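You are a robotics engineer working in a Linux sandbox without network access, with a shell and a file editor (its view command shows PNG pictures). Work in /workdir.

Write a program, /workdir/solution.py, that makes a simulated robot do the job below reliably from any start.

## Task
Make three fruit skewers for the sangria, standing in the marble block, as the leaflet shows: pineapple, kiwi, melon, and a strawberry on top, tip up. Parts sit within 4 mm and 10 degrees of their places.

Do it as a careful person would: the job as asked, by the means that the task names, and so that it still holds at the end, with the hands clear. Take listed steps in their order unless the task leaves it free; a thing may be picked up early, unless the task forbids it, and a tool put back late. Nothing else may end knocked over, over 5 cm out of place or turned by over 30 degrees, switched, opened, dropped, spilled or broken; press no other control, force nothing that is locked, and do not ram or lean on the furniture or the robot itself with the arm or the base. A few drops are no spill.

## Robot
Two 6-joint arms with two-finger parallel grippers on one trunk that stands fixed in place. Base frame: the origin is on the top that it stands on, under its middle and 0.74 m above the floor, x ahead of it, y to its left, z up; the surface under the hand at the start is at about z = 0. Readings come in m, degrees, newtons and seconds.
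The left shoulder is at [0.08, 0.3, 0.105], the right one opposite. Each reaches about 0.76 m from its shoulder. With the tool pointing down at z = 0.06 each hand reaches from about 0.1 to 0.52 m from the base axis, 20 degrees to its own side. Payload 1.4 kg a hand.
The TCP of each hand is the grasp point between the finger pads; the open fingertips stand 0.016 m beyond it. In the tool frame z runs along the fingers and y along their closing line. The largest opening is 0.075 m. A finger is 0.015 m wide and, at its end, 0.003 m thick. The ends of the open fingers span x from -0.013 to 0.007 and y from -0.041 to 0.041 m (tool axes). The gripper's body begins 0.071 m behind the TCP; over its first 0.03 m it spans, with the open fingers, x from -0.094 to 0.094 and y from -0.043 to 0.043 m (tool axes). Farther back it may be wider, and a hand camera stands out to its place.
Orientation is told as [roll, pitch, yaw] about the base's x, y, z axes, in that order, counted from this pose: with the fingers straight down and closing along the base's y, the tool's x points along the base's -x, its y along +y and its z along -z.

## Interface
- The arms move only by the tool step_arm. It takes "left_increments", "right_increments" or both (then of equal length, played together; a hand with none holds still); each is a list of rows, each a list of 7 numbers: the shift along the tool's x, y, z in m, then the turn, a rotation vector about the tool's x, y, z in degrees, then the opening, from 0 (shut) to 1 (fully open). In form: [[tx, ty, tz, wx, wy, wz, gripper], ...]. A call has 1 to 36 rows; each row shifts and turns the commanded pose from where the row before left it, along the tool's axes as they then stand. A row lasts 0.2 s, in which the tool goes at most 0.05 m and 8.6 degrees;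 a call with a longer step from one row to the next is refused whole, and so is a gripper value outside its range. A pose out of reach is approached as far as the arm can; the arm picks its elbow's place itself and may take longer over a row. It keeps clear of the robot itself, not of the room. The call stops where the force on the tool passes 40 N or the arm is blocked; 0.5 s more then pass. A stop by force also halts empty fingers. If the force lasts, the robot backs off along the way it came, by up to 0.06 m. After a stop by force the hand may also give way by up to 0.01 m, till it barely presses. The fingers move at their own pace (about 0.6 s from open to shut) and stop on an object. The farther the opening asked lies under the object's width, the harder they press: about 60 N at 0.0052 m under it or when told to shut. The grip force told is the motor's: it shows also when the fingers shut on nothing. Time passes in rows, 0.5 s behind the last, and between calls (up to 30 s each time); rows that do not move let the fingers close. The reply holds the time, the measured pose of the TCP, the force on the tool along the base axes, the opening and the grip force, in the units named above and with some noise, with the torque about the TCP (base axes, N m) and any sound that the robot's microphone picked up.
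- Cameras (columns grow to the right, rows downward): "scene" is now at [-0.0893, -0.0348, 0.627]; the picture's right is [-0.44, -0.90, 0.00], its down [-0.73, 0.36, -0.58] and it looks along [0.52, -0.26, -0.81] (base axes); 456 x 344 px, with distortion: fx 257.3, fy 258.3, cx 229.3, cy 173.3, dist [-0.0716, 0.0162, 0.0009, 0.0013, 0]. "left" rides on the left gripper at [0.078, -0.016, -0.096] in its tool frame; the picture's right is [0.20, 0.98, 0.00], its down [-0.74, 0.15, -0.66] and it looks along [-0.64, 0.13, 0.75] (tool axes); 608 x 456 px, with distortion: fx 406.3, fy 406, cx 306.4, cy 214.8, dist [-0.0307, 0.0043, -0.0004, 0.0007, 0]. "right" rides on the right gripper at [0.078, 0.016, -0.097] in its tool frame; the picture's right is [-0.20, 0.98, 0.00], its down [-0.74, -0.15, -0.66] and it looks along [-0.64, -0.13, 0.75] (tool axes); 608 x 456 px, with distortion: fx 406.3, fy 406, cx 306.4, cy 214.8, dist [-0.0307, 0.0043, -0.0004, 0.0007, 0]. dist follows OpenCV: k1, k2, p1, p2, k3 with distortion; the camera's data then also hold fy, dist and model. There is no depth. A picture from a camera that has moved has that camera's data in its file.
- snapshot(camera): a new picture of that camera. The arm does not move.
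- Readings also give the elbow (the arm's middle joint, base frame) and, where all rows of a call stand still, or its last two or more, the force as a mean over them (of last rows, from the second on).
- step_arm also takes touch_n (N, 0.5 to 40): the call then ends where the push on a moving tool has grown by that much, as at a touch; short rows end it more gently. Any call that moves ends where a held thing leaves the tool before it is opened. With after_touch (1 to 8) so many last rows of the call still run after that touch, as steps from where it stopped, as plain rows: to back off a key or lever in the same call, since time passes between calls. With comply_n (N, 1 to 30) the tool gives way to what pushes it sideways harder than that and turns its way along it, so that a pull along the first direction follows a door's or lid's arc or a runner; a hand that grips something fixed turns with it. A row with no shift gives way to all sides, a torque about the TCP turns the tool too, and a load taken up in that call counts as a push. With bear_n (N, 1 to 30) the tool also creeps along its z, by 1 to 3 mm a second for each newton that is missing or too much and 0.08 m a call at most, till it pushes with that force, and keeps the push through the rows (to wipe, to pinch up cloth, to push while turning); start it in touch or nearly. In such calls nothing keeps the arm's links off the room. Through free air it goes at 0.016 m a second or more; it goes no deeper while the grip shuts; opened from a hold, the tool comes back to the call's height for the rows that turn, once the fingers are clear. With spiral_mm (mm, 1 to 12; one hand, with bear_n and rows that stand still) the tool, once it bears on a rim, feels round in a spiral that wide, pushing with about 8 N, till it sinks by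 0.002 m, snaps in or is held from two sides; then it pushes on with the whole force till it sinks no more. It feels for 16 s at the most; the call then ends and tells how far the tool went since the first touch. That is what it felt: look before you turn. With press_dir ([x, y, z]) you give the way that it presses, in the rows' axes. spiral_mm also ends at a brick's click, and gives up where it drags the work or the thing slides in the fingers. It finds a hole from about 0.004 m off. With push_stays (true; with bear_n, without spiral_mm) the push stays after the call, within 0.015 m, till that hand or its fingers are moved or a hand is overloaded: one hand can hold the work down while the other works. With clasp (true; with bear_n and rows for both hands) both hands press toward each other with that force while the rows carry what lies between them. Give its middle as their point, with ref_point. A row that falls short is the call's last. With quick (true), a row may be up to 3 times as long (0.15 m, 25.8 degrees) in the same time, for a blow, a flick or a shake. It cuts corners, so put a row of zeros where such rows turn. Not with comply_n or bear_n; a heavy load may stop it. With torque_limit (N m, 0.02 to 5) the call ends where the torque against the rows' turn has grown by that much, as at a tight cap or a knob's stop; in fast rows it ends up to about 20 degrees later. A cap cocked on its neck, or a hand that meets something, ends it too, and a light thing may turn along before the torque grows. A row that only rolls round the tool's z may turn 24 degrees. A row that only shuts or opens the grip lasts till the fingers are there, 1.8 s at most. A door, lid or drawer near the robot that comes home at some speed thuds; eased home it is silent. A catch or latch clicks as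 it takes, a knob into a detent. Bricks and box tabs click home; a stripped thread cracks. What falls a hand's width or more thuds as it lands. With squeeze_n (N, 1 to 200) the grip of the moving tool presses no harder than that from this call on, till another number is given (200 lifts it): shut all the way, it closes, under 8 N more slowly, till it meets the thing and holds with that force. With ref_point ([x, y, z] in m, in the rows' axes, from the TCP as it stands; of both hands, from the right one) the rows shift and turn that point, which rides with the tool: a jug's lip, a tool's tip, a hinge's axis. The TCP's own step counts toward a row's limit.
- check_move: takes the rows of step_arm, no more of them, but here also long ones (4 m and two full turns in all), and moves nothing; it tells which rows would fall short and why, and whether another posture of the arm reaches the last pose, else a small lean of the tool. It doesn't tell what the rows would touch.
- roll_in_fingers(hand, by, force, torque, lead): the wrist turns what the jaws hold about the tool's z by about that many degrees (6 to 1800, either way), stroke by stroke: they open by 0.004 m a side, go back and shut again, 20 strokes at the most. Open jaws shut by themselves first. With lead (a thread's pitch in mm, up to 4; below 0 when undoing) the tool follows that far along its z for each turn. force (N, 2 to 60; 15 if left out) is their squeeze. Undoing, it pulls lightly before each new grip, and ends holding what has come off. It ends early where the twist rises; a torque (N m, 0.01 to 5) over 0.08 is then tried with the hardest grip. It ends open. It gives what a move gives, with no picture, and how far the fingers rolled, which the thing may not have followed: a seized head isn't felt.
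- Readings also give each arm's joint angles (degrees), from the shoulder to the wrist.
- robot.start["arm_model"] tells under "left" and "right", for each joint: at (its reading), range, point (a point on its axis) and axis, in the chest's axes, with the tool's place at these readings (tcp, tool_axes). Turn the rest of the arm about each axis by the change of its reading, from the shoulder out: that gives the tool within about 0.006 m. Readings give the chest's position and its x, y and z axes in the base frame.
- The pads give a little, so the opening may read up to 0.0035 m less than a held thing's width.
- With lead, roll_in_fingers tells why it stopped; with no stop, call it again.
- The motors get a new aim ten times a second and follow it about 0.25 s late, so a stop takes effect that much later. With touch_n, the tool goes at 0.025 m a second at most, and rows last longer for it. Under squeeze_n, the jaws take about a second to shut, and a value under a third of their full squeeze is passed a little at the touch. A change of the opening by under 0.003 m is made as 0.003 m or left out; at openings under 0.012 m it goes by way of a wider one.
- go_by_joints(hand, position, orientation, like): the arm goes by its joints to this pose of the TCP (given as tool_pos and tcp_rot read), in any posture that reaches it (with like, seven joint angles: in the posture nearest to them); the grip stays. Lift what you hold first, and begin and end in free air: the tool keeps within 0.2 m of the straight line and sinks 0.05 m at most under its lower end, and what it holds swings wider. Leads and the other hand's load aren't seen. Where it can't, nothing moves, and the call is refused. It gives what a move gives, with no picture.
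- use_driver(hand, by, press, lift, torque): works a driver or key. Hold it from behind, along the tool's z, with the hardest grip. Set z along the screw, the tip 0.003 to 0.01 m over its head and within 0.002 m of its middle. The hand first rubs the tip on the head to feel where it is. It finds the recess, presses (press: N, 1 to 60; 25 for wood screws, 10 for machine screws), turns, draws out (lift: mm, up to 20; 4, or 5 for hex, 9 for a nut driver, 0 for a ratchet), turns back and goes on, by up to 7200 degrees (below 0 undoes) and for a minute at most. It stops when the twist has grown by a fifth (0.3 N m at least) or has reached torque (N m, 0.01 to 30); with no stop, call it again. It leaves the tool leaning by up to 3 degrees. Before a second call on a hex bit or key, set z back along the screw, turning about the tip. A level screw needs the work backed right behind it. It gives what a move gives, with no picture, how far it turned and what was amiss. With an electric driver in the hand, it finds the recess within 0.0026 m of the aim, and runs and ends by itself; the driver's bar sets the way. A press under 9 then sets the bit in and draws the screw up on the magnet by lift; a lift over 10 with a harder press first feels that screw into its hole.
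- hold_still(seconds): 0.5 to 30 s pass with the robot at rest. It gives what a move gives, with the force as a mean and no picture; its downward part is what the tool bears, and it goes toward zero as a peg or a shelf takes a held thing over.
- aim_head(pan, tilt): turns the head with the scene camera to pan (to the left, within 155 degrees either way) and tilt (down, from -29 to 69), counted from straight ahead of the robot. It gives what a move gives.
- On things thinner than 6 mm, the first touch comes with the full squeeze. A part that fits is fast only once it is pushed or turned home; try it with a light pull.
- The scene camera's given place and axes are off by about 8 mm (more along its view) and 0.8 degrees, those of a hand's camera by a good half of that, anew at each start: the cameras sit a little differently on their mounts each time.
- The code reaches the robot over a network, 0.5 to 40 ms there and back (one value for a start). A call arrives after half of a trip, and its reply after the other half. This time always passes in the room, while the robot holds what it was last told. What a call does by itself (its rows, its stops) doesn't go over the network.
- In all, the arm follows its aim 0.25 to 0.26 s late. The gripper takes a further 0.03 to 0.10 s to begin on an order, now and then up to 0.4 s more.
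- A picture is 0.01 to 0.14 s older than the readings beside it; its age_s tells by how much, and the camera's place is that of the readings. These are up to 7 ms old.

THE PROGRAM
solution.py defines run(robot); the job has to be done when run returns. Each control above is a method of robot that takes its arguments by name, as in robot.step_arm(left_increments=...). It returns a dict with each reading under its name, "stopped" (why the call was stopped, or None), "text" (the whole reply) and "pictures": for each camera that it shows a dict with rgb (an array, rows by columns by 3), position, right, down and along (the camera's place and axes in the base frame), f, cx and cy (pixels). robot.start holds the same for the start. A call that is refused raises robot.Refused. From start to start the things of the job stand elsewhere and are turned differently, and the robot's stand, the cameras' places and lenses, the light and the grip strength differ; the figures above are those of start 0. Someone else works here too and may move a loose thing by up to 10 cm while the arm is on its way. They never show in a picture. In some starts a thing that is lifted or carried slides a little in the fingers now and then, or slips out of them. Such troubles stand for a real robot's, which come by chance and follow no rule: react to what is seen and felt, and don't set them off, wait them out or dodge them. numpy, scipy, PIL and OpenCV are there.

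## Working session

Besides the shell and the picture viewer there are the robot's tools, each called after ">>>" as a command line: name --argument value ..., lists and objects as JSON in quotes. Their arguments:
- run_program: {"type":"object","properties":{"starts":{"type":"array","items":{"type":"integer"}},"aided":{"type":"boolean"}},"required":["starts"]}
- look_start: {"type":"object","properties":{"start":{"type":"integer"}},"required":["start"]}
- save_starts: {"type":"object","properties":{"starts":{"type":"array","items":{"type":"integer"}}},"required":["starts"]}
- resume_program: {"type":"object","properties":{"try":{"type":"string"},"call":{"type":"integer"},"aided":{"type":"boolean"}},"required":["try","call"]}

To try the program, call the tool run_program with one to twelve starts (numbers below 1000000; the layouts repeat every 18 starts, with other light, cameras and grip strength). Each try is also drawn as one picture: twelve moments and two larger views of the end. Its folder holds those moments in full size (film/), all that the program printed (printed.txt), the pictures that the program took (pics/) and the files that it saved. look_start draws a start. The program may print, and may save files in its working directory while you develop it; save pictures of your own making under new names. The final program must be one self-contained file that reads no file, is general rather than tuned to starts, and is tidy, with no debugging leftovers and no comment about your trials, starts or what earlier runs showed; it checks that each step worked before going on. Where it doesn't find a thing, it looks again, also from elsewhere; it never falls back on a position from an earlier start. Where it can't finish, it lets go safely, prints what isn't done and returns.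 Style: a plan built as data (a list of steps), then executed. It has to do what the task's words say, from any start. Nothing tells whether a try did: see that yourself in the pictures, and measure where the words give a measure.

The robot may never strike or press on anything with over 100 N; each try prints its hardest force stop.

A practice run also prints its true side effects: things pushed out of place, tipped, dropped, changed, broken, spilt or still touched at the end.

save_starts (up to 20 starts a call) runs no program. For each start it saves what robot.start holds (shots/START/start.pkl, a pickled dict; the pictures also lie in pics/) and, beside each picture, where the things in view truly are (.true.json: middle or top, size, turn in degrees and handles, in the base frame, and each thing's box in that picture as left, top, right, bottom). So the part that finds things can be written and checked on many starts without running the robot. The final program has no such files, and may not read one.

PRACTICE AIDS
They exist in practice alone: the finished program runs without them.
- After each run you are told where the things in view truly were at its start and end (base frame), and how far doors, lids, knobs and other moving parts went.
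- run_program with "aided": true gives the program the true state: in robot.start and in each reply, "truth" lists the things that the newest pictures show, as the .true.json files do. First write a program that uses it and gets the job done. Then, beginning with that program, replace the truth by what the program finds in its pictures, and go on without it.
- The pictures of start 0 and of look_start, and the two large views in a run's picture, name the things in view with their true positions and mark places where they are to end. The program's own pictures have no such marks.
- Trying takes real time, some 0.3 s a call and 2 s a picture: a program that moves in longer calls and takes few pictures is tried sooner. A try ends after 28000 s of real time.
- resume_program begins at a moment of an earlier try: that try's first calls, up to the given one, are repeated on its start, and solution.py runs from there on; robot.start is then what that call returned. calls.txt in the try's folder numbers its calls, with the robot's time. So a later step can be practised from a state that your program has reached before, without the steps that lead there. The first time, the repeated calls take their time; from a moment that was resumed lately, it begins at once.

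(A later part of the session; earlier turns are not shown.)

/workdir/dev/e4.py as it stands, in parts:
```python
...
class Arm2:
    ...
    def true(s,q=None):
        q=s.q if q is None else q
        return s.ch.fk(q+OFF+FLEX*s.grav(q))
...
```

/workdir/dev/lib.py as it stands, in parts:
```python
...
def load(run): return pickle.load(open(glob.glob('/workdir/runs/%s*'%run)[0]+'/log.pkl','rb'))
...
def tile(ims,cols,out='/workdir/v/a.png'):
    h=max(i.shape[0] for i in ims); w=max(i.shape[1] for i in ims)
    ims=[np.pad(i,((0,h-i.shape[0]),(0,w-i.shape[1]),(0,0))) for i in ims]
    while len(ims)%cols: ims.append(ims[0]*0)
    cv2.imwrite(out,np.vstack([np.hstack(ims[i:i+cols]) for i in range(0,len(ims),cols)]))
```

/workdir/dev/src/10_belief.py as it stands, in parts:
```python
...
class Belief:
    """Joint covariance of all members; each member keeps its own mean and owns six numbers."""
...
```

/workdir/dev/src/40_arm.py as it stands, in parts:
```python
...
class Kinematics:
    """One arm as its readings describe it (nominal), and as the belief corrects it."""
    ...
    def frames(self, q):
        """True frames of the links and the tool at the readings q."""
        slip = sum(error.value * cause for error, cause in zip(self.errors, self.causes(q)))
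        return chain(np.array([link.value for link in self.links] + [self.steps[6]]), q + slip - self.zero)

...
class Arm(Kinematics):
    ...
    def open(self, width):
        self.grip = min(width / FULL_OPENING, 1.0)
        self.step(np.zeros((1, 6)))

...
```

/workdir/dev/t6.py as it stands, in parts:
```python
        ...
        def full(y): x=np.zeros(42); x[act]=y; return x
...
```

```bash
cd /workdir; cat dev/src/40_arm.py dev/tail0.py dev/e6.py dev/lib.py
```

```text
# ---------------------------------------------------------------- arms

JOINTS = [0, 1, 3, 4, 5, 6]
DEAD_BAND = np.array([0.28, 0.30, 0.54, 0.32, 0.40, 0.35]) * DEG
SLACK = 0.12 * DEG
FULL_OPENING = 75 * MM


def chain(steps, angles):
    """Frames of the six links and the tool, for joint angles (..., 6)."""
    spin = np.zeros(angles.shape + (4, 4)) + np.eye(4)
    spin[..., 0, 0] = spin[..., 1, 1] = np.cos(angles)
    spin[..., 1, 0] = np.sin(angles)
    spin[..., 0, 1] = -spin[..., 1, 0]
    frames = np.zeros(angles.shape[:-1] + (7, 4, 4))
    frames[..., :6, :, :] = steps[:6] @ spin
    frames[..., 6, :, :] = steps[6]
    for i in range(1, 7):
        frames[..., i, :, :] = frames[..., i - 1, :, :] @ frames[..., i, :, :]
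    return frames


def joint_jacobian(frames, point=None):
    """Shift of a point (the TCP if none is given) and turn of the tool, per joint angle."""
    point = frames[..., 6:, :3, 3] if point is None else point
    axes = frames[..., :6, :3, 2]
    return np.swapaxes(np.concatenate([np.cross(axes, point - frames[..., :6, :3, 3]), axes], -1), -1, -2)


def gap(T, goal):
    """Shift and turn from pose(s) T to the goal, in the room's axes."""
    turn = Rotation.from_matrix(goal[..., :3, :3] @ np.swapaxes(T[..., :3, :3], -1, -2)).as_rotvec()
    return np.concatenate([goal[..., :3, 3] - T[..., :3, 3], turn], -1)


class Kinematics:
    """One arm as its readings describe it (nominal), and as the belief corrects it."""

    def __init__(self, belief, start, side):
        self.belief, self.side = belief, side
        model = start['arm_model'][side]
        chest = rigid(square_up(start['chest axes']), start['chest position'])
        self.zero = np.radians(model['at'])[JOINTS]
        self.low, self.high = np.radians(model['range'])[JOINTS].T
        homes = [rigid(Rotation.align_vectors([model['axis'][j]], [UP])[0].as_matrix(), model['point'][j])
                 for j in JOINTS]
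        homes = chest @ np.array(homes + [rigid(square_up(model['tool_axes']), model['tcp'])])
        self.steps = inverse(np.vstack([[np.eye(4)], homes[:-1]])) @ homes
        self.shoulder, self.sense = homes[0, :3, 3], np.sign(homes[0, 2, 2])
        self.links = [Frame(belief, self.steps[0], spread(3, 3, 2.2, 0.7, 0.7, 1.5))]
        self.links += [Frame(belief, step, spread(0, 0, 0, 0.15, 0.15, offset))
                       for step, offset in zip(self.steps[1:], (1.2, 1.2, 2.5, 1.5, 2.8))]
        errors = [((0, 0, 0, 0.5, 0.3, 0), (0, 0.05, 0.05, 0.2, 0.3, 0.3)),
                  ((-0.12, -0.02, -0.01, -0.02, -0.05, -0.03), (0.06, 0.04, 0.04, 0.04, 0.05, 0.05)),
                  ((0,) * 6, (0, 0.02, 0.02, 0.06, 0.1, 0.05)), ((0,) * 6, (0.04,) * 6)]
        self.errors = [Unknown(belief, np.radians(mean), np.radians(sigma)) for mean, sigma in errors]
        self.flex, self.play, self.droop, self.jitter = self.errors
        self.slack, self.q = np.zeros(6), self.angles(start)
        shot = start['pictures'][side]
        camera = rigid(square_up([shot['right'], shot['down'], shot['along']]), shot['position'])
        mount = inverse(self.nominal(self.q)) @ camera
        self.eye = Frame(belief, mount, spread(3, 3, 4, 0.4, 0.4, 0.4), self)

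    def nominal(self, q):
        return chain(self.steps, q - self.zero)[..., 6, :, :]

    def angles(self, reply):
        """Joint angles, made finer with the tool's read pose."""
        q = np.radians(reply[self.side + '_joint angles'])[JOINTS]
        turned = Rotation.from_euler('xyz', reply[self.side + '_tcp_rot'], degrees=True).as_matrix()
        read = rigid(turned @ pointing(0, 0), reply[self.side + '_tool_pos'])
        frames, weight = chain(self.steps, q - self.zero), 1 / spread(0.1, 0.1, 0.1, 0.04, 0.04, 0.04)
        rows = np.vstack([joint_jacobian(frames) * weight[:, None], np.eye(6) / (0.035 * DEG)])
        return q + np.linalg.lstsq(rows, np.r_[gap(frames[6], read) * weight, np.zeros(6)], rcond=None)[0]

    def causes(self, q):
        """What each joint's error grows with: gravity's torque, the last motion, the side it hangs on."""
        frames = chain(self.steps, q - self.zero)
        axes, points = frames[..., :6, :2, 2], frames[..., :6, :2, 3]
        hand = (frames[..., 6, :2, :] @ (-0.04, 0, -0.09, 1))[..., None, :]
        centres = np.concatenate([points[..., :1, :], (points[..., 1:3, :] + points[..., 2:4, :]) / 2,
                                  points[..., 4:, :], hand], -2)
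        weights = np.triu(np.tile([0, 1.3, 1.0, 0.45, 0.35, 0.6], (6, 1))) * 9.81
        lever = weights @ centres - weights.sum(1)[:, None] * points
        torque = lever[..., 0] * axes[..., 1] - lever[..., 1] * axes[..., 0]
        return torque, self.slack, np.tanh(torque / 0.05), 1.0

    def frames(self, q):
        """True frames of the links and the tool at the readings q."""
        slip = sum(error.value * cause for error, cause in zip(self.errors, self.causes(q)))
        return chain(np.array([link.value for link in self.links] + [self.steps[6]]), q + slip - self.zero)

    def tool(self, q):
        return self.frames(q)[..., 6, :, :]

    @property
    def pose(self):
        return self.tool(self.q)

    def twists(self):
        frames, out = self.frames(self.q), np.zeros((6, len(self.belief.cov)))
        for link, before in zip(self.links, [np.eye(4), *frames]):
            out[:, link.slot] = adjoint(before @ link.value)
        turning = joint_jacobian(frames, np.zeros(3))
        for error, cause in zip(self.errors, self.causes(self.q)):
            out[:, error.slot] = turning * cause
        return out

    def solve(self, goals, seed=None):
        """Readings that put the tool at the goals, and how far (rad) they stay inside the joints' ranges."""
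        if seed is None:
            seed = np.zeros(goals.shape[:-2] + (6,)) + np.radians([0, 20, 85, 50, 90, 0])
            seed[..., 0] = self.sense * heading(goals[..., :3, 3] - 0.15 * goals[..., :3, 2] - self.shoulder)
        q, weight = seed + np.zeros(goals.shape[:-2] + (6,)), np.array([1, 1, 1, 0.2, 0.2, 0.2])
        for _ in range(24):
            frames = self.frames(q)
            error = gap(frames[..., 6, :, :], goals) * weight
            if abs(error).max() < 1e-5:
                break
            rows = np.swapaxes(joint_jacobian(frames), -1, -2) * weight
            step = np.linalg.solve(rows @ np.swapaxes(rows, -1, -2) + 1e-5 * np.eye(6), rows @ error[..., None])[..., 0]
            q = np.clip(q + step / (abs(step).max(-1, keepdims=True) / 0.5).clip(1), self.low, self.high)
        return q, np.where(norm(error, axis=-1) < 2e-4, np.minimum(q - self.low, self.high - q).min(-1), -1)

    def passed(self, q):
        """Note that the joints went to q; their slack follows."""
        self.slack, self.q = np.clip(self.slack + (q - self.q) / SLACK, -1, 1), q
        self.jitter.value = np.zeros(6)
        self.jitter.forget()


class Arm(Kinematics):
    """Moves one arm. A joint stops a dead band short of its command, so commands lead by that much."""

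    def __init__(self, robot, belief, side):
        super().__init__(belief, robot.start, side)
        self.robot, self.command, self.grip = robot, self.q, 1.0
        self.hand = Thing(belief, None, np.eye(4), spread(0.3, 0.3, 0.3, 0.2, 0.2, 0.2), self)
        self.load, self.calibrated, self.anchored = None, False, False
        self.note(robot.start)

    def note(self, reply):
        self.passed(self.angles(reply))
        self.opening = reply[self.side + '_opening']
        self.hand.shape = hand_shape(round(self.opening / MM, 1))

    def anchor(self):
        """Rows count from the commanded pose; make that known by sending the arm to where it is."""
        here, self.command = self.nominal(self.q), self.q
        angles = Rotation.from_matrix(here[:3, :3] @ pointing(0, 0)).as_euler('xyz', degrees=True)
        try:
            self.note(self.robot.go_by_joints(hand=self.side, position=here[:3, 3].tolist(), orientation=angles.tolist(),
                                              like=np.degrees(np.insert(self.q, 2, 0)).tolist()))
        except self.robot.Refused:
            pass
        self.anchored = True

    def step(self, rows, **options):
        rows = np.c_[rows[:, :3], rows[:, 3:] / DEG, np.full(len(rows), self.grip)]
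        reply = self.robot.step_arm(**{self.side + '_increments': rows.tolist()}, **options)
        self.note(reply)
        if reply['stopped'] or 'out of reach' in reply['text']:
            self.anchored = False
            raise Trouble(f'the {self.side} arm was stopped: {reply["stopped"] or "out of reach"}')

    def send(self, commands):
        if not self.anchored:
            self.anchor()
        for first in range(0, len(commands), 36):
            part = commands[first:first + 36]
            poses = self.nominal(np.vstack([self.command, part]))
            self.command = part[-1]
            self.step(change(poses[:-1], poses[1:]))

    def sample(self, path, spacing, eased=False):
        """Points along straight joint-space legs, so spaced that no part of the hand moves farther between two."""
        fine = np.vstack([np.linspace(a, b, 2 + int(abs(b - a).max() / 0.1))[1:] for a, b in zip(path, path[1:])])
        fine = np.vstack([path[0], fine])
        poses = self.nominal(fine)
        steps = change(poses[:-1], poses[1:])
        sizes = np.max([norm(steps[:, :3], axis=1), 0.3 * norm(steps[:, 3:], axis=1),
                        0.2 * abs(np.diff(fine, axis=0)).max(1)], 0)
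        ends = np.r_[0, np.cumsum(sizes + 1e-9)]
        share = np.linspace(0, 1, 2 + int(ends[-1] / spacing * (1.35 if eased else 1)))
        along = ends[-1] * (0.3 * share + 0.7 * share ** 2 * (3 - 2 * share) if eased else share)
        return np.stack([np.interp(along, ends, joint) for joint in fine.T], 1), along

    def follow(self, legs, stride=0.033):
        """Move through legs (lists of readings), and all but rest at the end of each."""
        commands, command, last = [], self.q, self.q
        for leg in legs:
            for q in self.sample([self.q, *leg], stride, eased=True)[0][1:]:
                moves = abs(q - last) > 0.08 * DEG
                command = np.where(moves, q + DEAD_BAND * np.sign(q - last), command)
                last = np.where(moves, q, last)
                commands.append(command)
                self.passed(q)
            commands.append(command)
        self.send(np.array(commands))

    def straight(self, goal):
        """Readings along the straight line of the tool to the goal."""
        start = self.pose
        step = change(start, goal)
        count = 2 + int(max(norm(step[:3]) / 0.006, norm(step[3:]) / 0.03))
        share = np.linspace(0, 1, count)[1:, None]
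        path, room = self.solve(start @ pose(share * step[:3], share * step[3:]), self.q)
        if room.min() < 0.5 * DEG:
            raise Trouble(f'the {self.side} arm cannot follow a straight line there')
        return path

    def turn_joints(self, turns):
        """Turn the joints named by non-zero entries; the others are told to stay where they are."""
        way = np.sign(turns)
        backlash = self.play.value * (way - self.slack) * abs(way)
        self.send((self.q + turns - backlash + DEAD_BAND * way)[None])

    def settle(self, goal, point, tolerance, free=UP):
        """Bring a point of the tool to where it is at the goal, with few joints; errors along free count less."""
        weight = np.diag([1, 1, 1, 0.012, 0.012, 0.012])
        weight[:3, :3] -= 0.7 * np.outer(free, free)
        for _ in range(12):
            frames = self.frames(self.q)
            error = weight @ gap(frames[6] @ pose(point), goal @ pose(point))
            if norm(error[:3]) < tolerance:
                break
            rows = weight @ joint_jacobian(frames, carry(frames[6], point))
            scatter, choices = (norm(rows, axis=0) * 0.12 * DEG) ** 2, []
            for used in map(np.array, list(product((0, 1), repeat=6))[1:]):
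                part = rows * used
                turns = np.linalg.solve(part.T @ part + 2e-5 * np.eye(6), part.T @ error) * used
                choices.append((((rows @ turns - error) ** 2).sum() + scatter @ used + 2e-5 * turns @ turns, turns))
            turns = min(choices, key=lambda choice: choice[0])[1]
            self.turn_joints(turns / max(1, abs(turns).max() / (2 * DEG)))

    def open(self, width):
        self.grip = min(width / FULL_OPENING, 1.0)
        self.step(np.zeros((1, 6)))

    def shut(self, force):
        self.grip = 0.0
        self.step(np.zeros((1, 6)), squeeze_n=force)
import pickle,time
LOG=[]; OUT=open('log.txt','w'); np.set_printoptions(linewidth=200,suppress=True,precision=2)
def say(*a): print(*a,file=OUT,flush=True)
class Rec:
    def __init__(self, robot):
        self.r = robot; self.start = robot.start; self.Refused = robot.Refused
        LOG.append(('start', {}, robot.start))
    def __getattr__(self, n):
        f = getattr(self.r, n)
        def g(**k):
            o = f(**k); LOG.append((n, k, o)); return o
        return g
def dump(): pickle.dump(LOG, open('log.pkl', 'wb'))
def run(robot):
    robot=Rec(robot)
    try:
        bel=Belief()
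        for side,sg in(('right',-1),('left',1)):
            a=Arm(robot,bel,side); q0=a.q; a.anchor(); say(side,'anchor moved',np.degrees(a.q-q0),LOG[-1][2]['clock'],LOG[-1][2]['stopped'])
            T=a.pose; out=(T[:3,3]-a.shoulder)*[1,1,0]; G=T.copy(); G[:3,3]-=out/norm(out)*max(0,norm(out)-.25); G[2,3]=.155
            p=a.straight(G); park=np.radians([-125,5,90,50,90,0]); mid=park.copy(); mid[0]=p[-1][0]; mid[1]=-10*DEG
            a.follow([p,[(mid+p[-1])/2,np.r_[park[0]*.8,mid[1:]],park]]); say('lag',np.degrees(a.command-a.q),a.pose[:3,3],LOG[-1][2]['clock'])
        robot.snapshot(camera='scene')
    finally: dump()
import glob,pickle,time,sys
for _f in sorted(glob.glob('/workdir/dev/src/*.py')): exec(compile(open(_f).read(),_f,'exec'))
np.set_printoptions(linewidth=200,suppress=True,precision=2)
NAMES={'marble skewer block':BLOCK,'skewer':SKEWER,'pineapple chunk':PINEAPPLE,'kiwi round':KIWI,'melon ball':MELON,'hulled strawberry':STRAWBERRY,'drying rack':HOLDER}
def load(run): return pickle.load(open(glob.glob('/workdir/runs/%s*'%run)[0]+'/log.pkl','rb'))
def tpose(t): return pose(np.array(t['centre'])-[0,0,t['size'][2]/2],(0,0,t['yaw']*DEG))
def overlay(pic,items,scale=2,gamma=.8):
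    im=cv2.resize((255*(pic.rgb.clip(0,255)/255)**gamma).astype(np.uint8)[...,::-1],None,fx=scale,fy=scale,interpolation=cv2.INTER_CUBIC)
    for px,col in items:
        for p in px: cv2.circle(im,tuple(int(round(v)) for v in ((p+.5)*scale-.5)*16),int(10*scale/2),col,-1,cv2.LINE_AA,4)
    return im
def tile(ims,cols,out='/workdir/v/a.png'):
    h=max(i.shape[0] for i in ims); w=max(i.shape[1] for i in ims)
    ims=[np.pad(i,((0,h-i.shape[0]),(0,w-i.shape[1]),(0,0))) for i in ims]
    while len(ims)%cols: ims.append(ims[0]*0)
    cv2.imwrite(out,np.vstack([np.hstack(ims[i:i+cols]) for i in range(0,len(ims),cols)]))
```

```bash
cd /workdir; cat dev/u5.py dev/u6.py dev/u2.py dev/u3.py; ls runs runs/011_start18* runs/008*; python3 - <<'E'
import json
t=json.load(open('shots/0/pics/000_scene.true.json'))
print(json.dumps(t)[:2500])
E
```

```text
exec(open('/workdir/dev/lib.py').read())
import json
E_=namedtuple('E','pose')
for s in range(18):
    st=pickle.load(open(f'/workdir/shots/{s}/start.pkl','rb')); d=st['pictures']['scene']
    j=json.load(open(glob.glob(f'/workdir/shots/{s}/pics/*scene.true.json')[0])); j=j if isinstance(j,list) else j.get('things',j)
    pic=Picture(d,E_(rigid(square_up([d['right'],d['down'],d['along']]),d['position']))); t0=time.time()
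    out='%2d'%s
    for sh in(BLOCK,HOLDER):
        c=np.mean([t['centre'] for t in j if NAMES.get(t['name']) is (BLOCK if sh is BLOCK else SKEWER)],0)
        out+=' '+sh.name[0]+':'+' '.join('%.2f/%d'%(sc,norm(T[:2,3]-c[:2])/MM) for sc,T in TopView(pic,sh.height*.7,[]).stands(sh)[:3])
    tv=TopView(pic,.02,[])
    for sh in FRUITS:
        tr=[t['centre'][:2] for t in j if NAMES.get(t['name']) is sh]; al=[t['centre'][:2] for t in j if t['name'] in('pineapple chunk','kiwi round','melon ball','hulled strawberry')]
        out+=' |'+sh.name[0]+'%d '%len(tr)+' '.join('%d%s'%(sc*100,'*' if min(norm(np.array(tr)-p[:2],axis=1))<.03 else ('o' if min(norm(np.array(al)-p[:2],axis=1))<.03 else '')) for sc,p in [x for x in tv.fruit(sh) if x[1][0]<c[0]+.07][:6])
    print(out,'%.1fs'%(time.time()-t0))
exec(open('/workdir/dev/lib.py').read())
E_=namedtuple('E','pose'); ims=[]
for r in sorted(glob.glob('/workdir/runs/011*')):
    L=pickle.load(open(r+'/log.pkl','rb')); d=L[-1][2]['pictures']['scene']
    ims.append(cv2.resize(d['rgb'][...,::-1],None,fx=1.4,fy=1.4,interpolation=cv2.INTER_CUBIC))
tile(ims,3)
exec(open('/workdir/dev/lib.py').read())
out=[]
for run,side in(('005_start8','right'),('005_start3','right'),('005_start3','left'),('005_start13','right')):
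    L=load(run); bel=Belief(); arm=Kinematics(bel,L[0][2],side); rng=np.random.default_rng(0)
    hand=Thing(bel,None,np.eye(4),spread(.3,.3,.3,.2,.2,.2),arm)
    b=[t for t in L[-1][2]['truth']+L[-3][2]['truth'] if 'block' in t['name']][0]
    block=Thing(bel,BLOCK,tpose(b),spread(8,8,.1,.05,.05,2)); n=0; pics=[]; m0=arm.eye.value.copy()
    for i,(c,k,o) in enumerate(L):
        if side+'_joint angles' in o: arm.passed(arm.angles(o)); op=o[side+'_opening']; hand.shape=hand_shape(round(op/MM,1),round(arm.eye.value[1,3]/MM))
        if c=='snapshot' and side in o['pictures']:
            n+=1; pics.append((op,o['pictures'][side]))
            if n==1 or n>30: continue
            pic=Picture(o['pictures'][side],arm.eye); th=block
            J=th.seen_from(arm.eye); cov=J@bel.cov@J.T
            f=pic.fit(th.shape,th.pose,cov*2,[hand],rng)
            if f and f.share>.7: bel.update(J,*f.information)
            else: print('miss',n)
    print(run,side,change(m0,arm.eye.value)/spread(1,1,1,1,1,1),np.sqrt(np.diag(bel.cov)[arm.eye.slot])/spread(1,1,1,1,1,1),[p[0] for p in pics[29:]])
    st=np.array([p['rgb'] for op,p in pics[:30]],np.float32)
    out.append((arm.eye.value,bel.cov[arm.eye.slot,arm.eye.slot],[(pics[5][0],{**pics[5][1],'rgb':st.mean(0)})]+pics[30:]))
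pickle.dump(out,open('/workdir/dev/fingers.pkl','wb'))
ims=[]
for M,_,P in out:
    e=namedtuple('E','pose')(M); op,p=P[0]; pic=Picture(p,e); sh=hand_shape(round(op/MM,1),16)
    sh=sh._replace(solids=sh.solids[:5],drawn=[s.points for s in sh.solids[:5]])
    ims.append(overlay(pic,[(pic.outline(sh,np.eye(4),[]).pixels,(0,255,0))],1.7,.6)[::-1,::-1][:560])
tile(ims,2)
exec(open('/workdir/dev/lib.py').read())
from scipy.optimize import least_squares
D=pickle.load(open('/workdir/dev/fingers.pkl','rb')); E=namedtuple('E','pose')
def shape(p,op):
    zt,ft,bt,tt,zk,bk,tk,bu,tu,gapo,gk,gu=p; S=[]
    for s in(1,-1):
        def piece(*lv): return np.vstack([box((b,f),(s*(op/2+g),s*(op/2+t)),[z]) for z,f,b,t,g in lv])
        S+=[piece((zt,ft,bt,tt,gapo),(zk,ft,bk,tk,gk)),piece((zk,ft,bk,tk,gk),(-40,ft,bu,tu,gu))]
    return Shape('hand',[Solid(x) for x in S],S,None,0,0,False)
p=np.array([15.5,6.5,-7,2.6,-10,-26,7,-50,19,0.,.7,1.5]); p0=p.copy(); X=np.zeros((4,6))
pics=[[(op/MM,Picture(pp,None)) for op,pp in P[:3]] for M,C,P in D]
def pts(p,x,k,j):
    op,pic=pics[k][j]; pic.eye=E(D[k][0]@pose(x[:3],x[3:])); return pic,pic.outline(shape(p,op),np.eye(4),[])
from scipy.spatial import cKDTree
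for it,reach in enumerate((7,5,4,3,2.5)):
    obs=[]
    for k in range(4):
        for j in range(3):
            pic,o=pts(p,X[k],k,j); off,ok=pic.edges(o,reach); m=o.pixels+off[:,None]*o.normals
            ok&=(lookup(pic.light,(m+3*o.normals)[None])[0]>lookup(pic.light,(m-3*o.normals)[None])[0]+25)&(m[:,1]<330)
            obs.append((k,j,m[ok],o.normals[ok]))
    def res(v):
        r=[]
        for k,j,m,n in obs:
            pic,o=pts(v[:12],v[12+6*k:18+6*k]*1e-3,k,j); i=cKDTree(np.c_[o.pixels,o.normals*5]).query(np.c_[m,n*5])[1]
            r.append(((m-o.pixels[i])*o.normals[i]).sum(1))
        return np.concatenate(r)
    v=np.r_[p,X.ravel()*1e3]; r0=res(v); J=np.array([(res(v+.05*e)-res(v-.05*e))/.1 for e in np.eye(len(v))]).T
    from scipy.linalg import block_diag
    Pi=block_diag(np.diag(1/np.array([.7,.7,2,2,4,5,5,8,8,.3,2,3])**2),*[np.linalg.inv(C*1e6) for M,C,P in D]); d=np.zeros(len(v))
    for _ in range(5):
        w=1/(1+((r0+J@d)/(reach/4))**2)/4; d=np.linalg.solve(J.T*w@J+Pi,-J.T*w@r0-Pi@(v-np.r_[p0,np.zeros(24)]))
    v+=d; p=v[:12]; X=v[12:].reshape(4,6)*1e-3; print(p,np.median(abs(res(v))),len(r0))
print(X*1e3)
ims=[]
for k,j in((0,0),(1,2),(2,2),(3,1)):
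    pic,o=pts(p,X[k],k,j); ims.append(overlay(pic,[(o.pixels,(0,255,0))],1.7,.6)[::-1,::-1][:560])
tile(ims,2)
runs:
002_start1
003_start0
004_start0
005_start13
005_start3
005_start8
006_start8
007_start8
008_start8
009_start8
010_start21
010_start4
011_start18
011_start20
011_start21
011_start26
011_start29
011_start30
011_start31
011_start32
011_start35

runs/008_start8:
calls.txt
film
film.png
log.pkl
log.txt
pics
printed.txt
solution.py

runs/011_start18:
calls.txt
film
film.png
log.pkl
log.txt
pics
printed.txt
solution.py
{"time_s": 0.0, "things": [{"name": "marble skewer block", "centre": [0.341, -0.313, 0.016], "size": [0.22, 0.076, 0.032], "yaw": 100.0, "tilt": 0, "foot_top_z": [0.0, 0.032], "box": [218, 129, 290, 184]}, {"name": "skewer", "centre": [0.448, -0.267, 0.086], "size": [0.022, 0.022, 0.16], "yaw": -90.0, "tilt": 0, "foot_top_z": [0.006, 0.166], "box": [221, 100, 228, 137]}, {"name": "pineapple chunk", "centre": [0.192, -0.02, 0.015], "size": [0.029, 0.029, 0.019], "yaw": 92.0, "tilt": 0, "foot_top_z": [0.005, 0.024], "box": [173, 229, 188, 245]}, {"name": "kiwi round", "centre": [0.349, -0.55, 0.013], "size": [0.04, 0.04, 0.016], "yaw": 97.0, "tilt": 0, "foot_top_z": [0.005, 0.021], "box": [308, 123, 321, 136]}, {"name": "melon ball", "centre": [0.329, -0.108, 0.017], "size": [0.029, 0.029, 0.023], "yaw": 58.0, "tilt": 0, "foot_top_z": [0.005, 0.028], "box": [189, 178, 199, 187]}, {"name": "hulled strawberry", "centre": [0.371, -0.623, 0.021], "size": [0.033, 0.033, 0.032], "yaw": 63.0, "tilt": 0, "foot_top_z": [0.005, 0.037], "box": [322, 112, 333, 123]}, {"name": "skewer", "centre": [0.448, -0.322, 0.086], "size": [0.022, 0.022, 0.16], "yaw": -90.0, "tilt": 0, "foot_top_z": [0.006, 0.166], "box": [237, 94, 244, 131]}, {"name": "pineapple chunk", "centre":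 [0.186, -0.096, 0.015], "size": [0.029, 0.029, 0.019], "yaw": 24.0, "tilt": 0, "foot_top_z": [0.005, 0.024], "box": [202, 219, 217, 235]}, {"name": "kiwi round", "centre": [0.418, -0.529, 0.013], "size": [0.04, 0.04, 0.016], "yaw": 29.0, "tilt": 0, "foot_top_z": [0.005, 0.021], "box": [291, 113, 303, 124]}, {"name": "melon ball", "centre": [0.264, -0.027, 0.017], "size": [0.029, 0.029, 0.023], "yaw": -10.0, "tilt": 0, "foot_top_z": [0.005, 0.028], "box": [168, 207, 179, 218]}, {"name": "hulled strawberry", "centre": [0.44, -0.602, 0.021], "size": [0.033, 0.033, 0.032], "yaw": -5.0, "tilt": 0, "foot_top_z": [0.005, 0.037], "box": [306, 102, 315, 112]}, {"name": "skewer", "centre": [0.448, -0.377, 0.086], "size": [0.022, 0.022, 0.16], "yaw": -90.0, "tilt": 0, "foot_top_z": [0.006, 0.166], "box": [252, 88, 259, 126]}, {"name": "pineapple chunk", "centre": [0.28, -0.571, 0.015], "size": [0.029, 0.029, 0.019], "yaw": -22.0, "tilt": 0, "foot_top_z": [0.005, 0.024], "box": [327, 136, 339, 146]}, {"name": "kiwi round", "centre": [0.336, -0.033, 0.013], "size": [0.04, 0.04, 0.016], "yaw": -61.0, "tilt": 0, "foot_top_z": [0.005, 0.021], "box": [160, 184, 176, 199]}, {"name": "melon ball", "centre": [0.302, -0.643, 0
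```

View /workdir/start0/pics/000_scene.png

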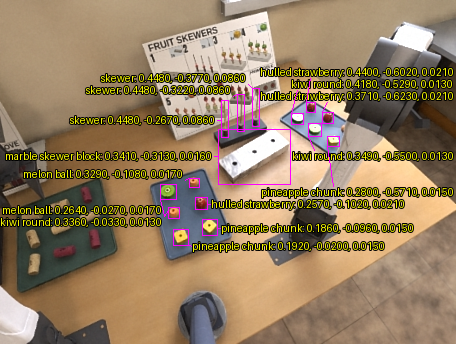

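```bash
cd /workdir; cat > dev/u7.py <<'E'
exec(open('/workdir/dev/lib.py').read())
import json
import matplotlib; 
E
python3 - <<'E'
import json,glob,numpy as np,pickle,cv2
ims=[]
for s in range(18):
    T={}
    for f in glob.glob(f'/workdir/shots/{s}/pics/*.true.json'):
        for t in json.load(open(f))['things']: T[(t['name'],tuple(t['centre']))]=t
    st=pickle.load(open(f'/workdir/shots/{s}/start.pkl','rb'))
    im=np.full((250,400,3),255,np.uint8); P=lambda p:(int(170-p[1]*290),int(200-p[0]*290))
    for t in T.values():
        c=t['centre']; n=t['name']
        col={'pine':(0,200,255),'kiwi':(0,160,0),'melo':(0,120,255),'hull':(0,0,200),'skew':(0,0,0)}.get(n[:4])
        if col: cv2.circle(im,P(c),2 if n=='skewer' else 5,col,-1)
        else:
            y=np.radians(t['yaw']); R=np.array([[np.cos(y),-np.sin(y)],[np.sin(y),np.cos(y)]]); h=np.array(t['size'][:2])/2
            cv2.polylines(im,[np.array([P(c[:2]+R@(h*k)) for k in((1,1),(1,-1),(-1,-1),(-1,1))])],True,(90,90,90),1)
    for y in(.3,-.3): cv2.circle(im,P((.08,y)),8,(255,0,0),1)
    cv2.circle(im,P((0,0)),10,(255,0,0),-1)
    for sd in('left','right'): cv2.drawMarker(im,P(st[sd+'_tool_pos']),(255,0,255),0,10)
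    cv2.putText(im,f"{s} n={len(T)} {st['head pan, tilt']}",(4,240),0,.45,(0,0,0)); im[0]=im[:,0]=0
    ims.append(im)
cv2.imwrite('/workdir/v/a.png',np.vstack([np.hstack(ims[i:i+3]) for i in range(0,18,3)]))
E
```

```text
(no output)
```

View /workdir/v/a.png

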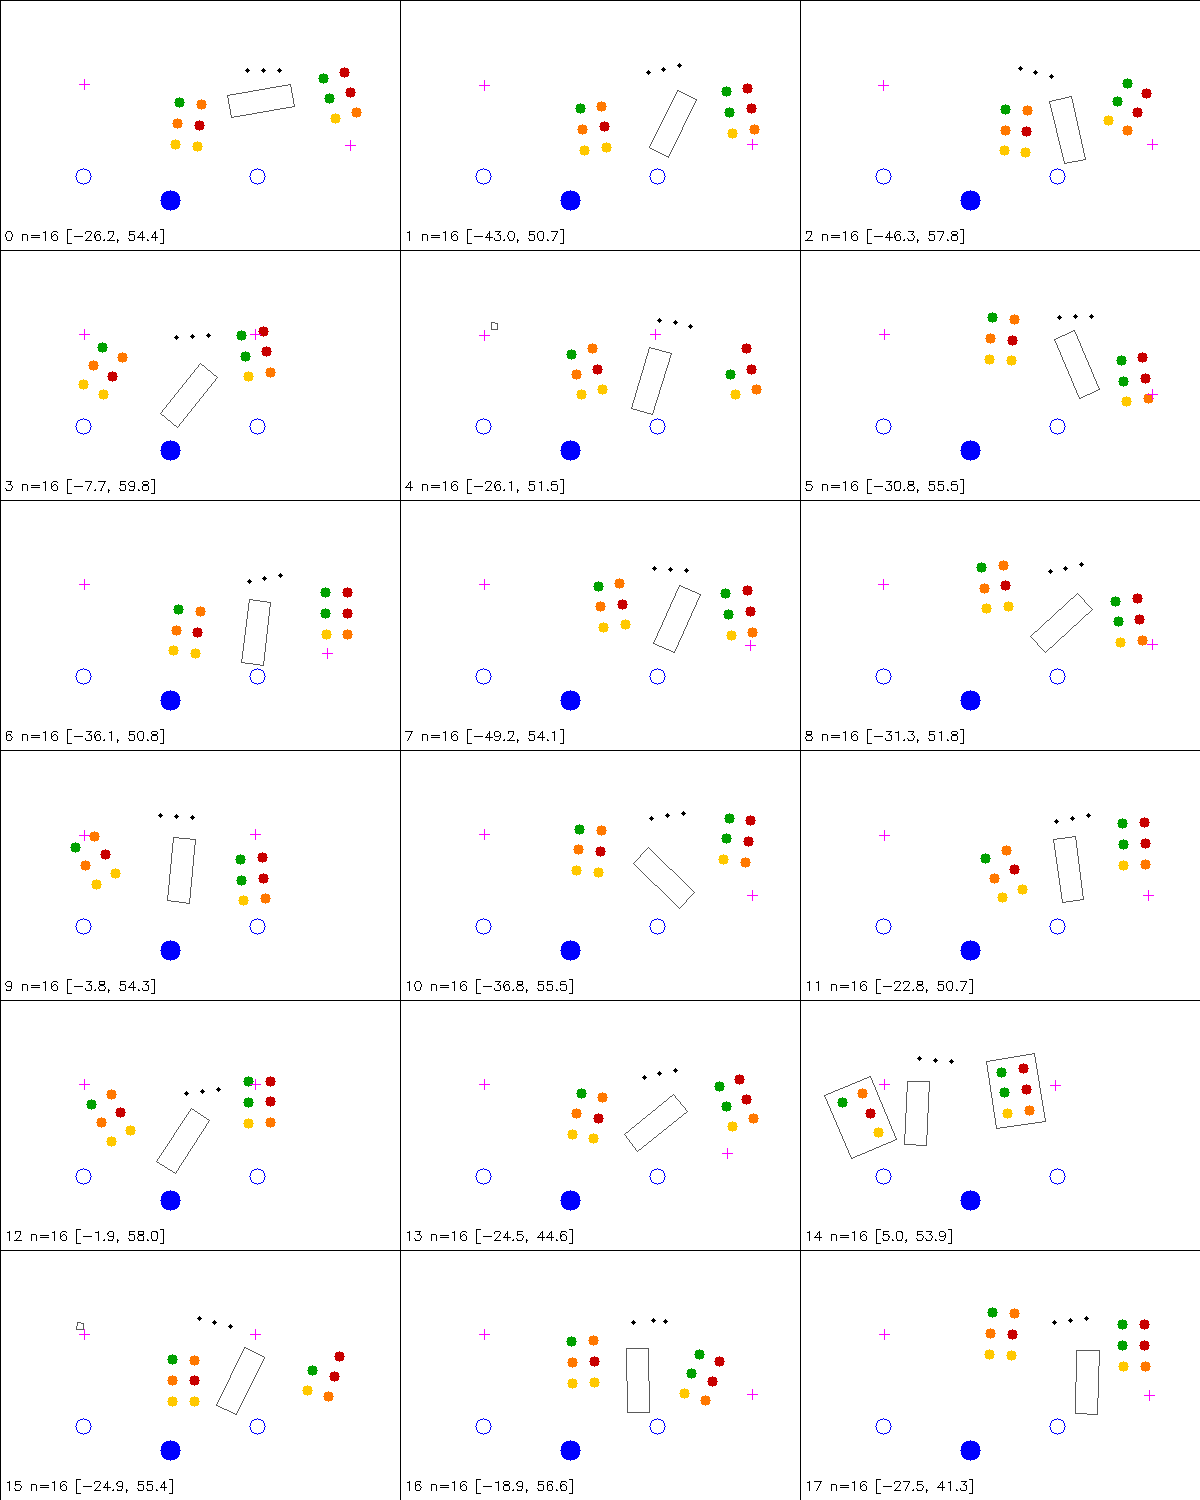

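```bash
cd /workdir; cat > dev/u7.py <<'E'
exec(open('/workdir/dev/lib.py').read())
L=load('008_start8'); bel=Belief(); a=Kinematics(bel,L[0][2],'right'); print(np.degrees(a.low),np.degrees(a.high)); b=Kinematics(bel,L[0][2],'left'); print(np.degrees(b.low),np.degrees(b.high))
print([(c,list(o.get('pictures',{}))) for c,k,o in L[:12]])
print(a.frames(np.radians([0,20,70,60,90,0]))[:,:3,3]*1000)
for q in([-125,20,45,80,90,0],[-125,25,60,75,90,0],[-130,20,60,70,90,0]): print(a.frames(np.radians(q))[[2,3,6],:3,3].ravel())
ims=[]
for r in sorted(glob.glob('/workdir/runs/011*'))[:4]:
    L=pickle.load(open(r+'/log.pkl','rb')); d=L[-1][2]['pictures']['scene']
    ims.append(cv2.resize(d['rgb'][...,::-1],None,fx=1.8,fy=1.8,interpolation=cv2.INTER_CUBIC))
tile(ims,2)
E
python3 dev/u7.py
```

```text
[-148.  -88.    2.  -88.    2. -118.] [173. 118. 175.  88. 178. 118.]
[-148.  -88.    2.  -88.    2. -118.] [173. 118. 175.  88. 178. 118.]
[('start', ['scene', 'right', 'left']), ('step_arm', []), ('step_arm', []), ('step_arm', []), ('snapshot', ['right']), ('step_arm', []), ('step_arm', []), ('step_arm', []), ('step_arm', []), ('step_arm', []), ('step_arm', []), ('step_arm', [])]
[[  60.   -299.9    64.1 ]
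 [  80.04 -299.89  105.  ]
 [ 170.32 -299.92  353.16]
 [ 415.3  -299.89  413.16]
 [ 486.19 -299.86  368.21]
 [ 469.23 -299.9   318.09]
 [ 495.55 -299.89  182.37]]
[-0.   -0.39  0.35 -0.12 -0.55  0.51 -0.17 -0.63  0.29]
[-0.02 -0.41  0.34 -0.15 -0.6   0.43 -0.18 -0.64  0.18]
[-0.01 -0.38  0.35 -0.16 -0.56  0.45 -0.21 -0.62  0.22]
```

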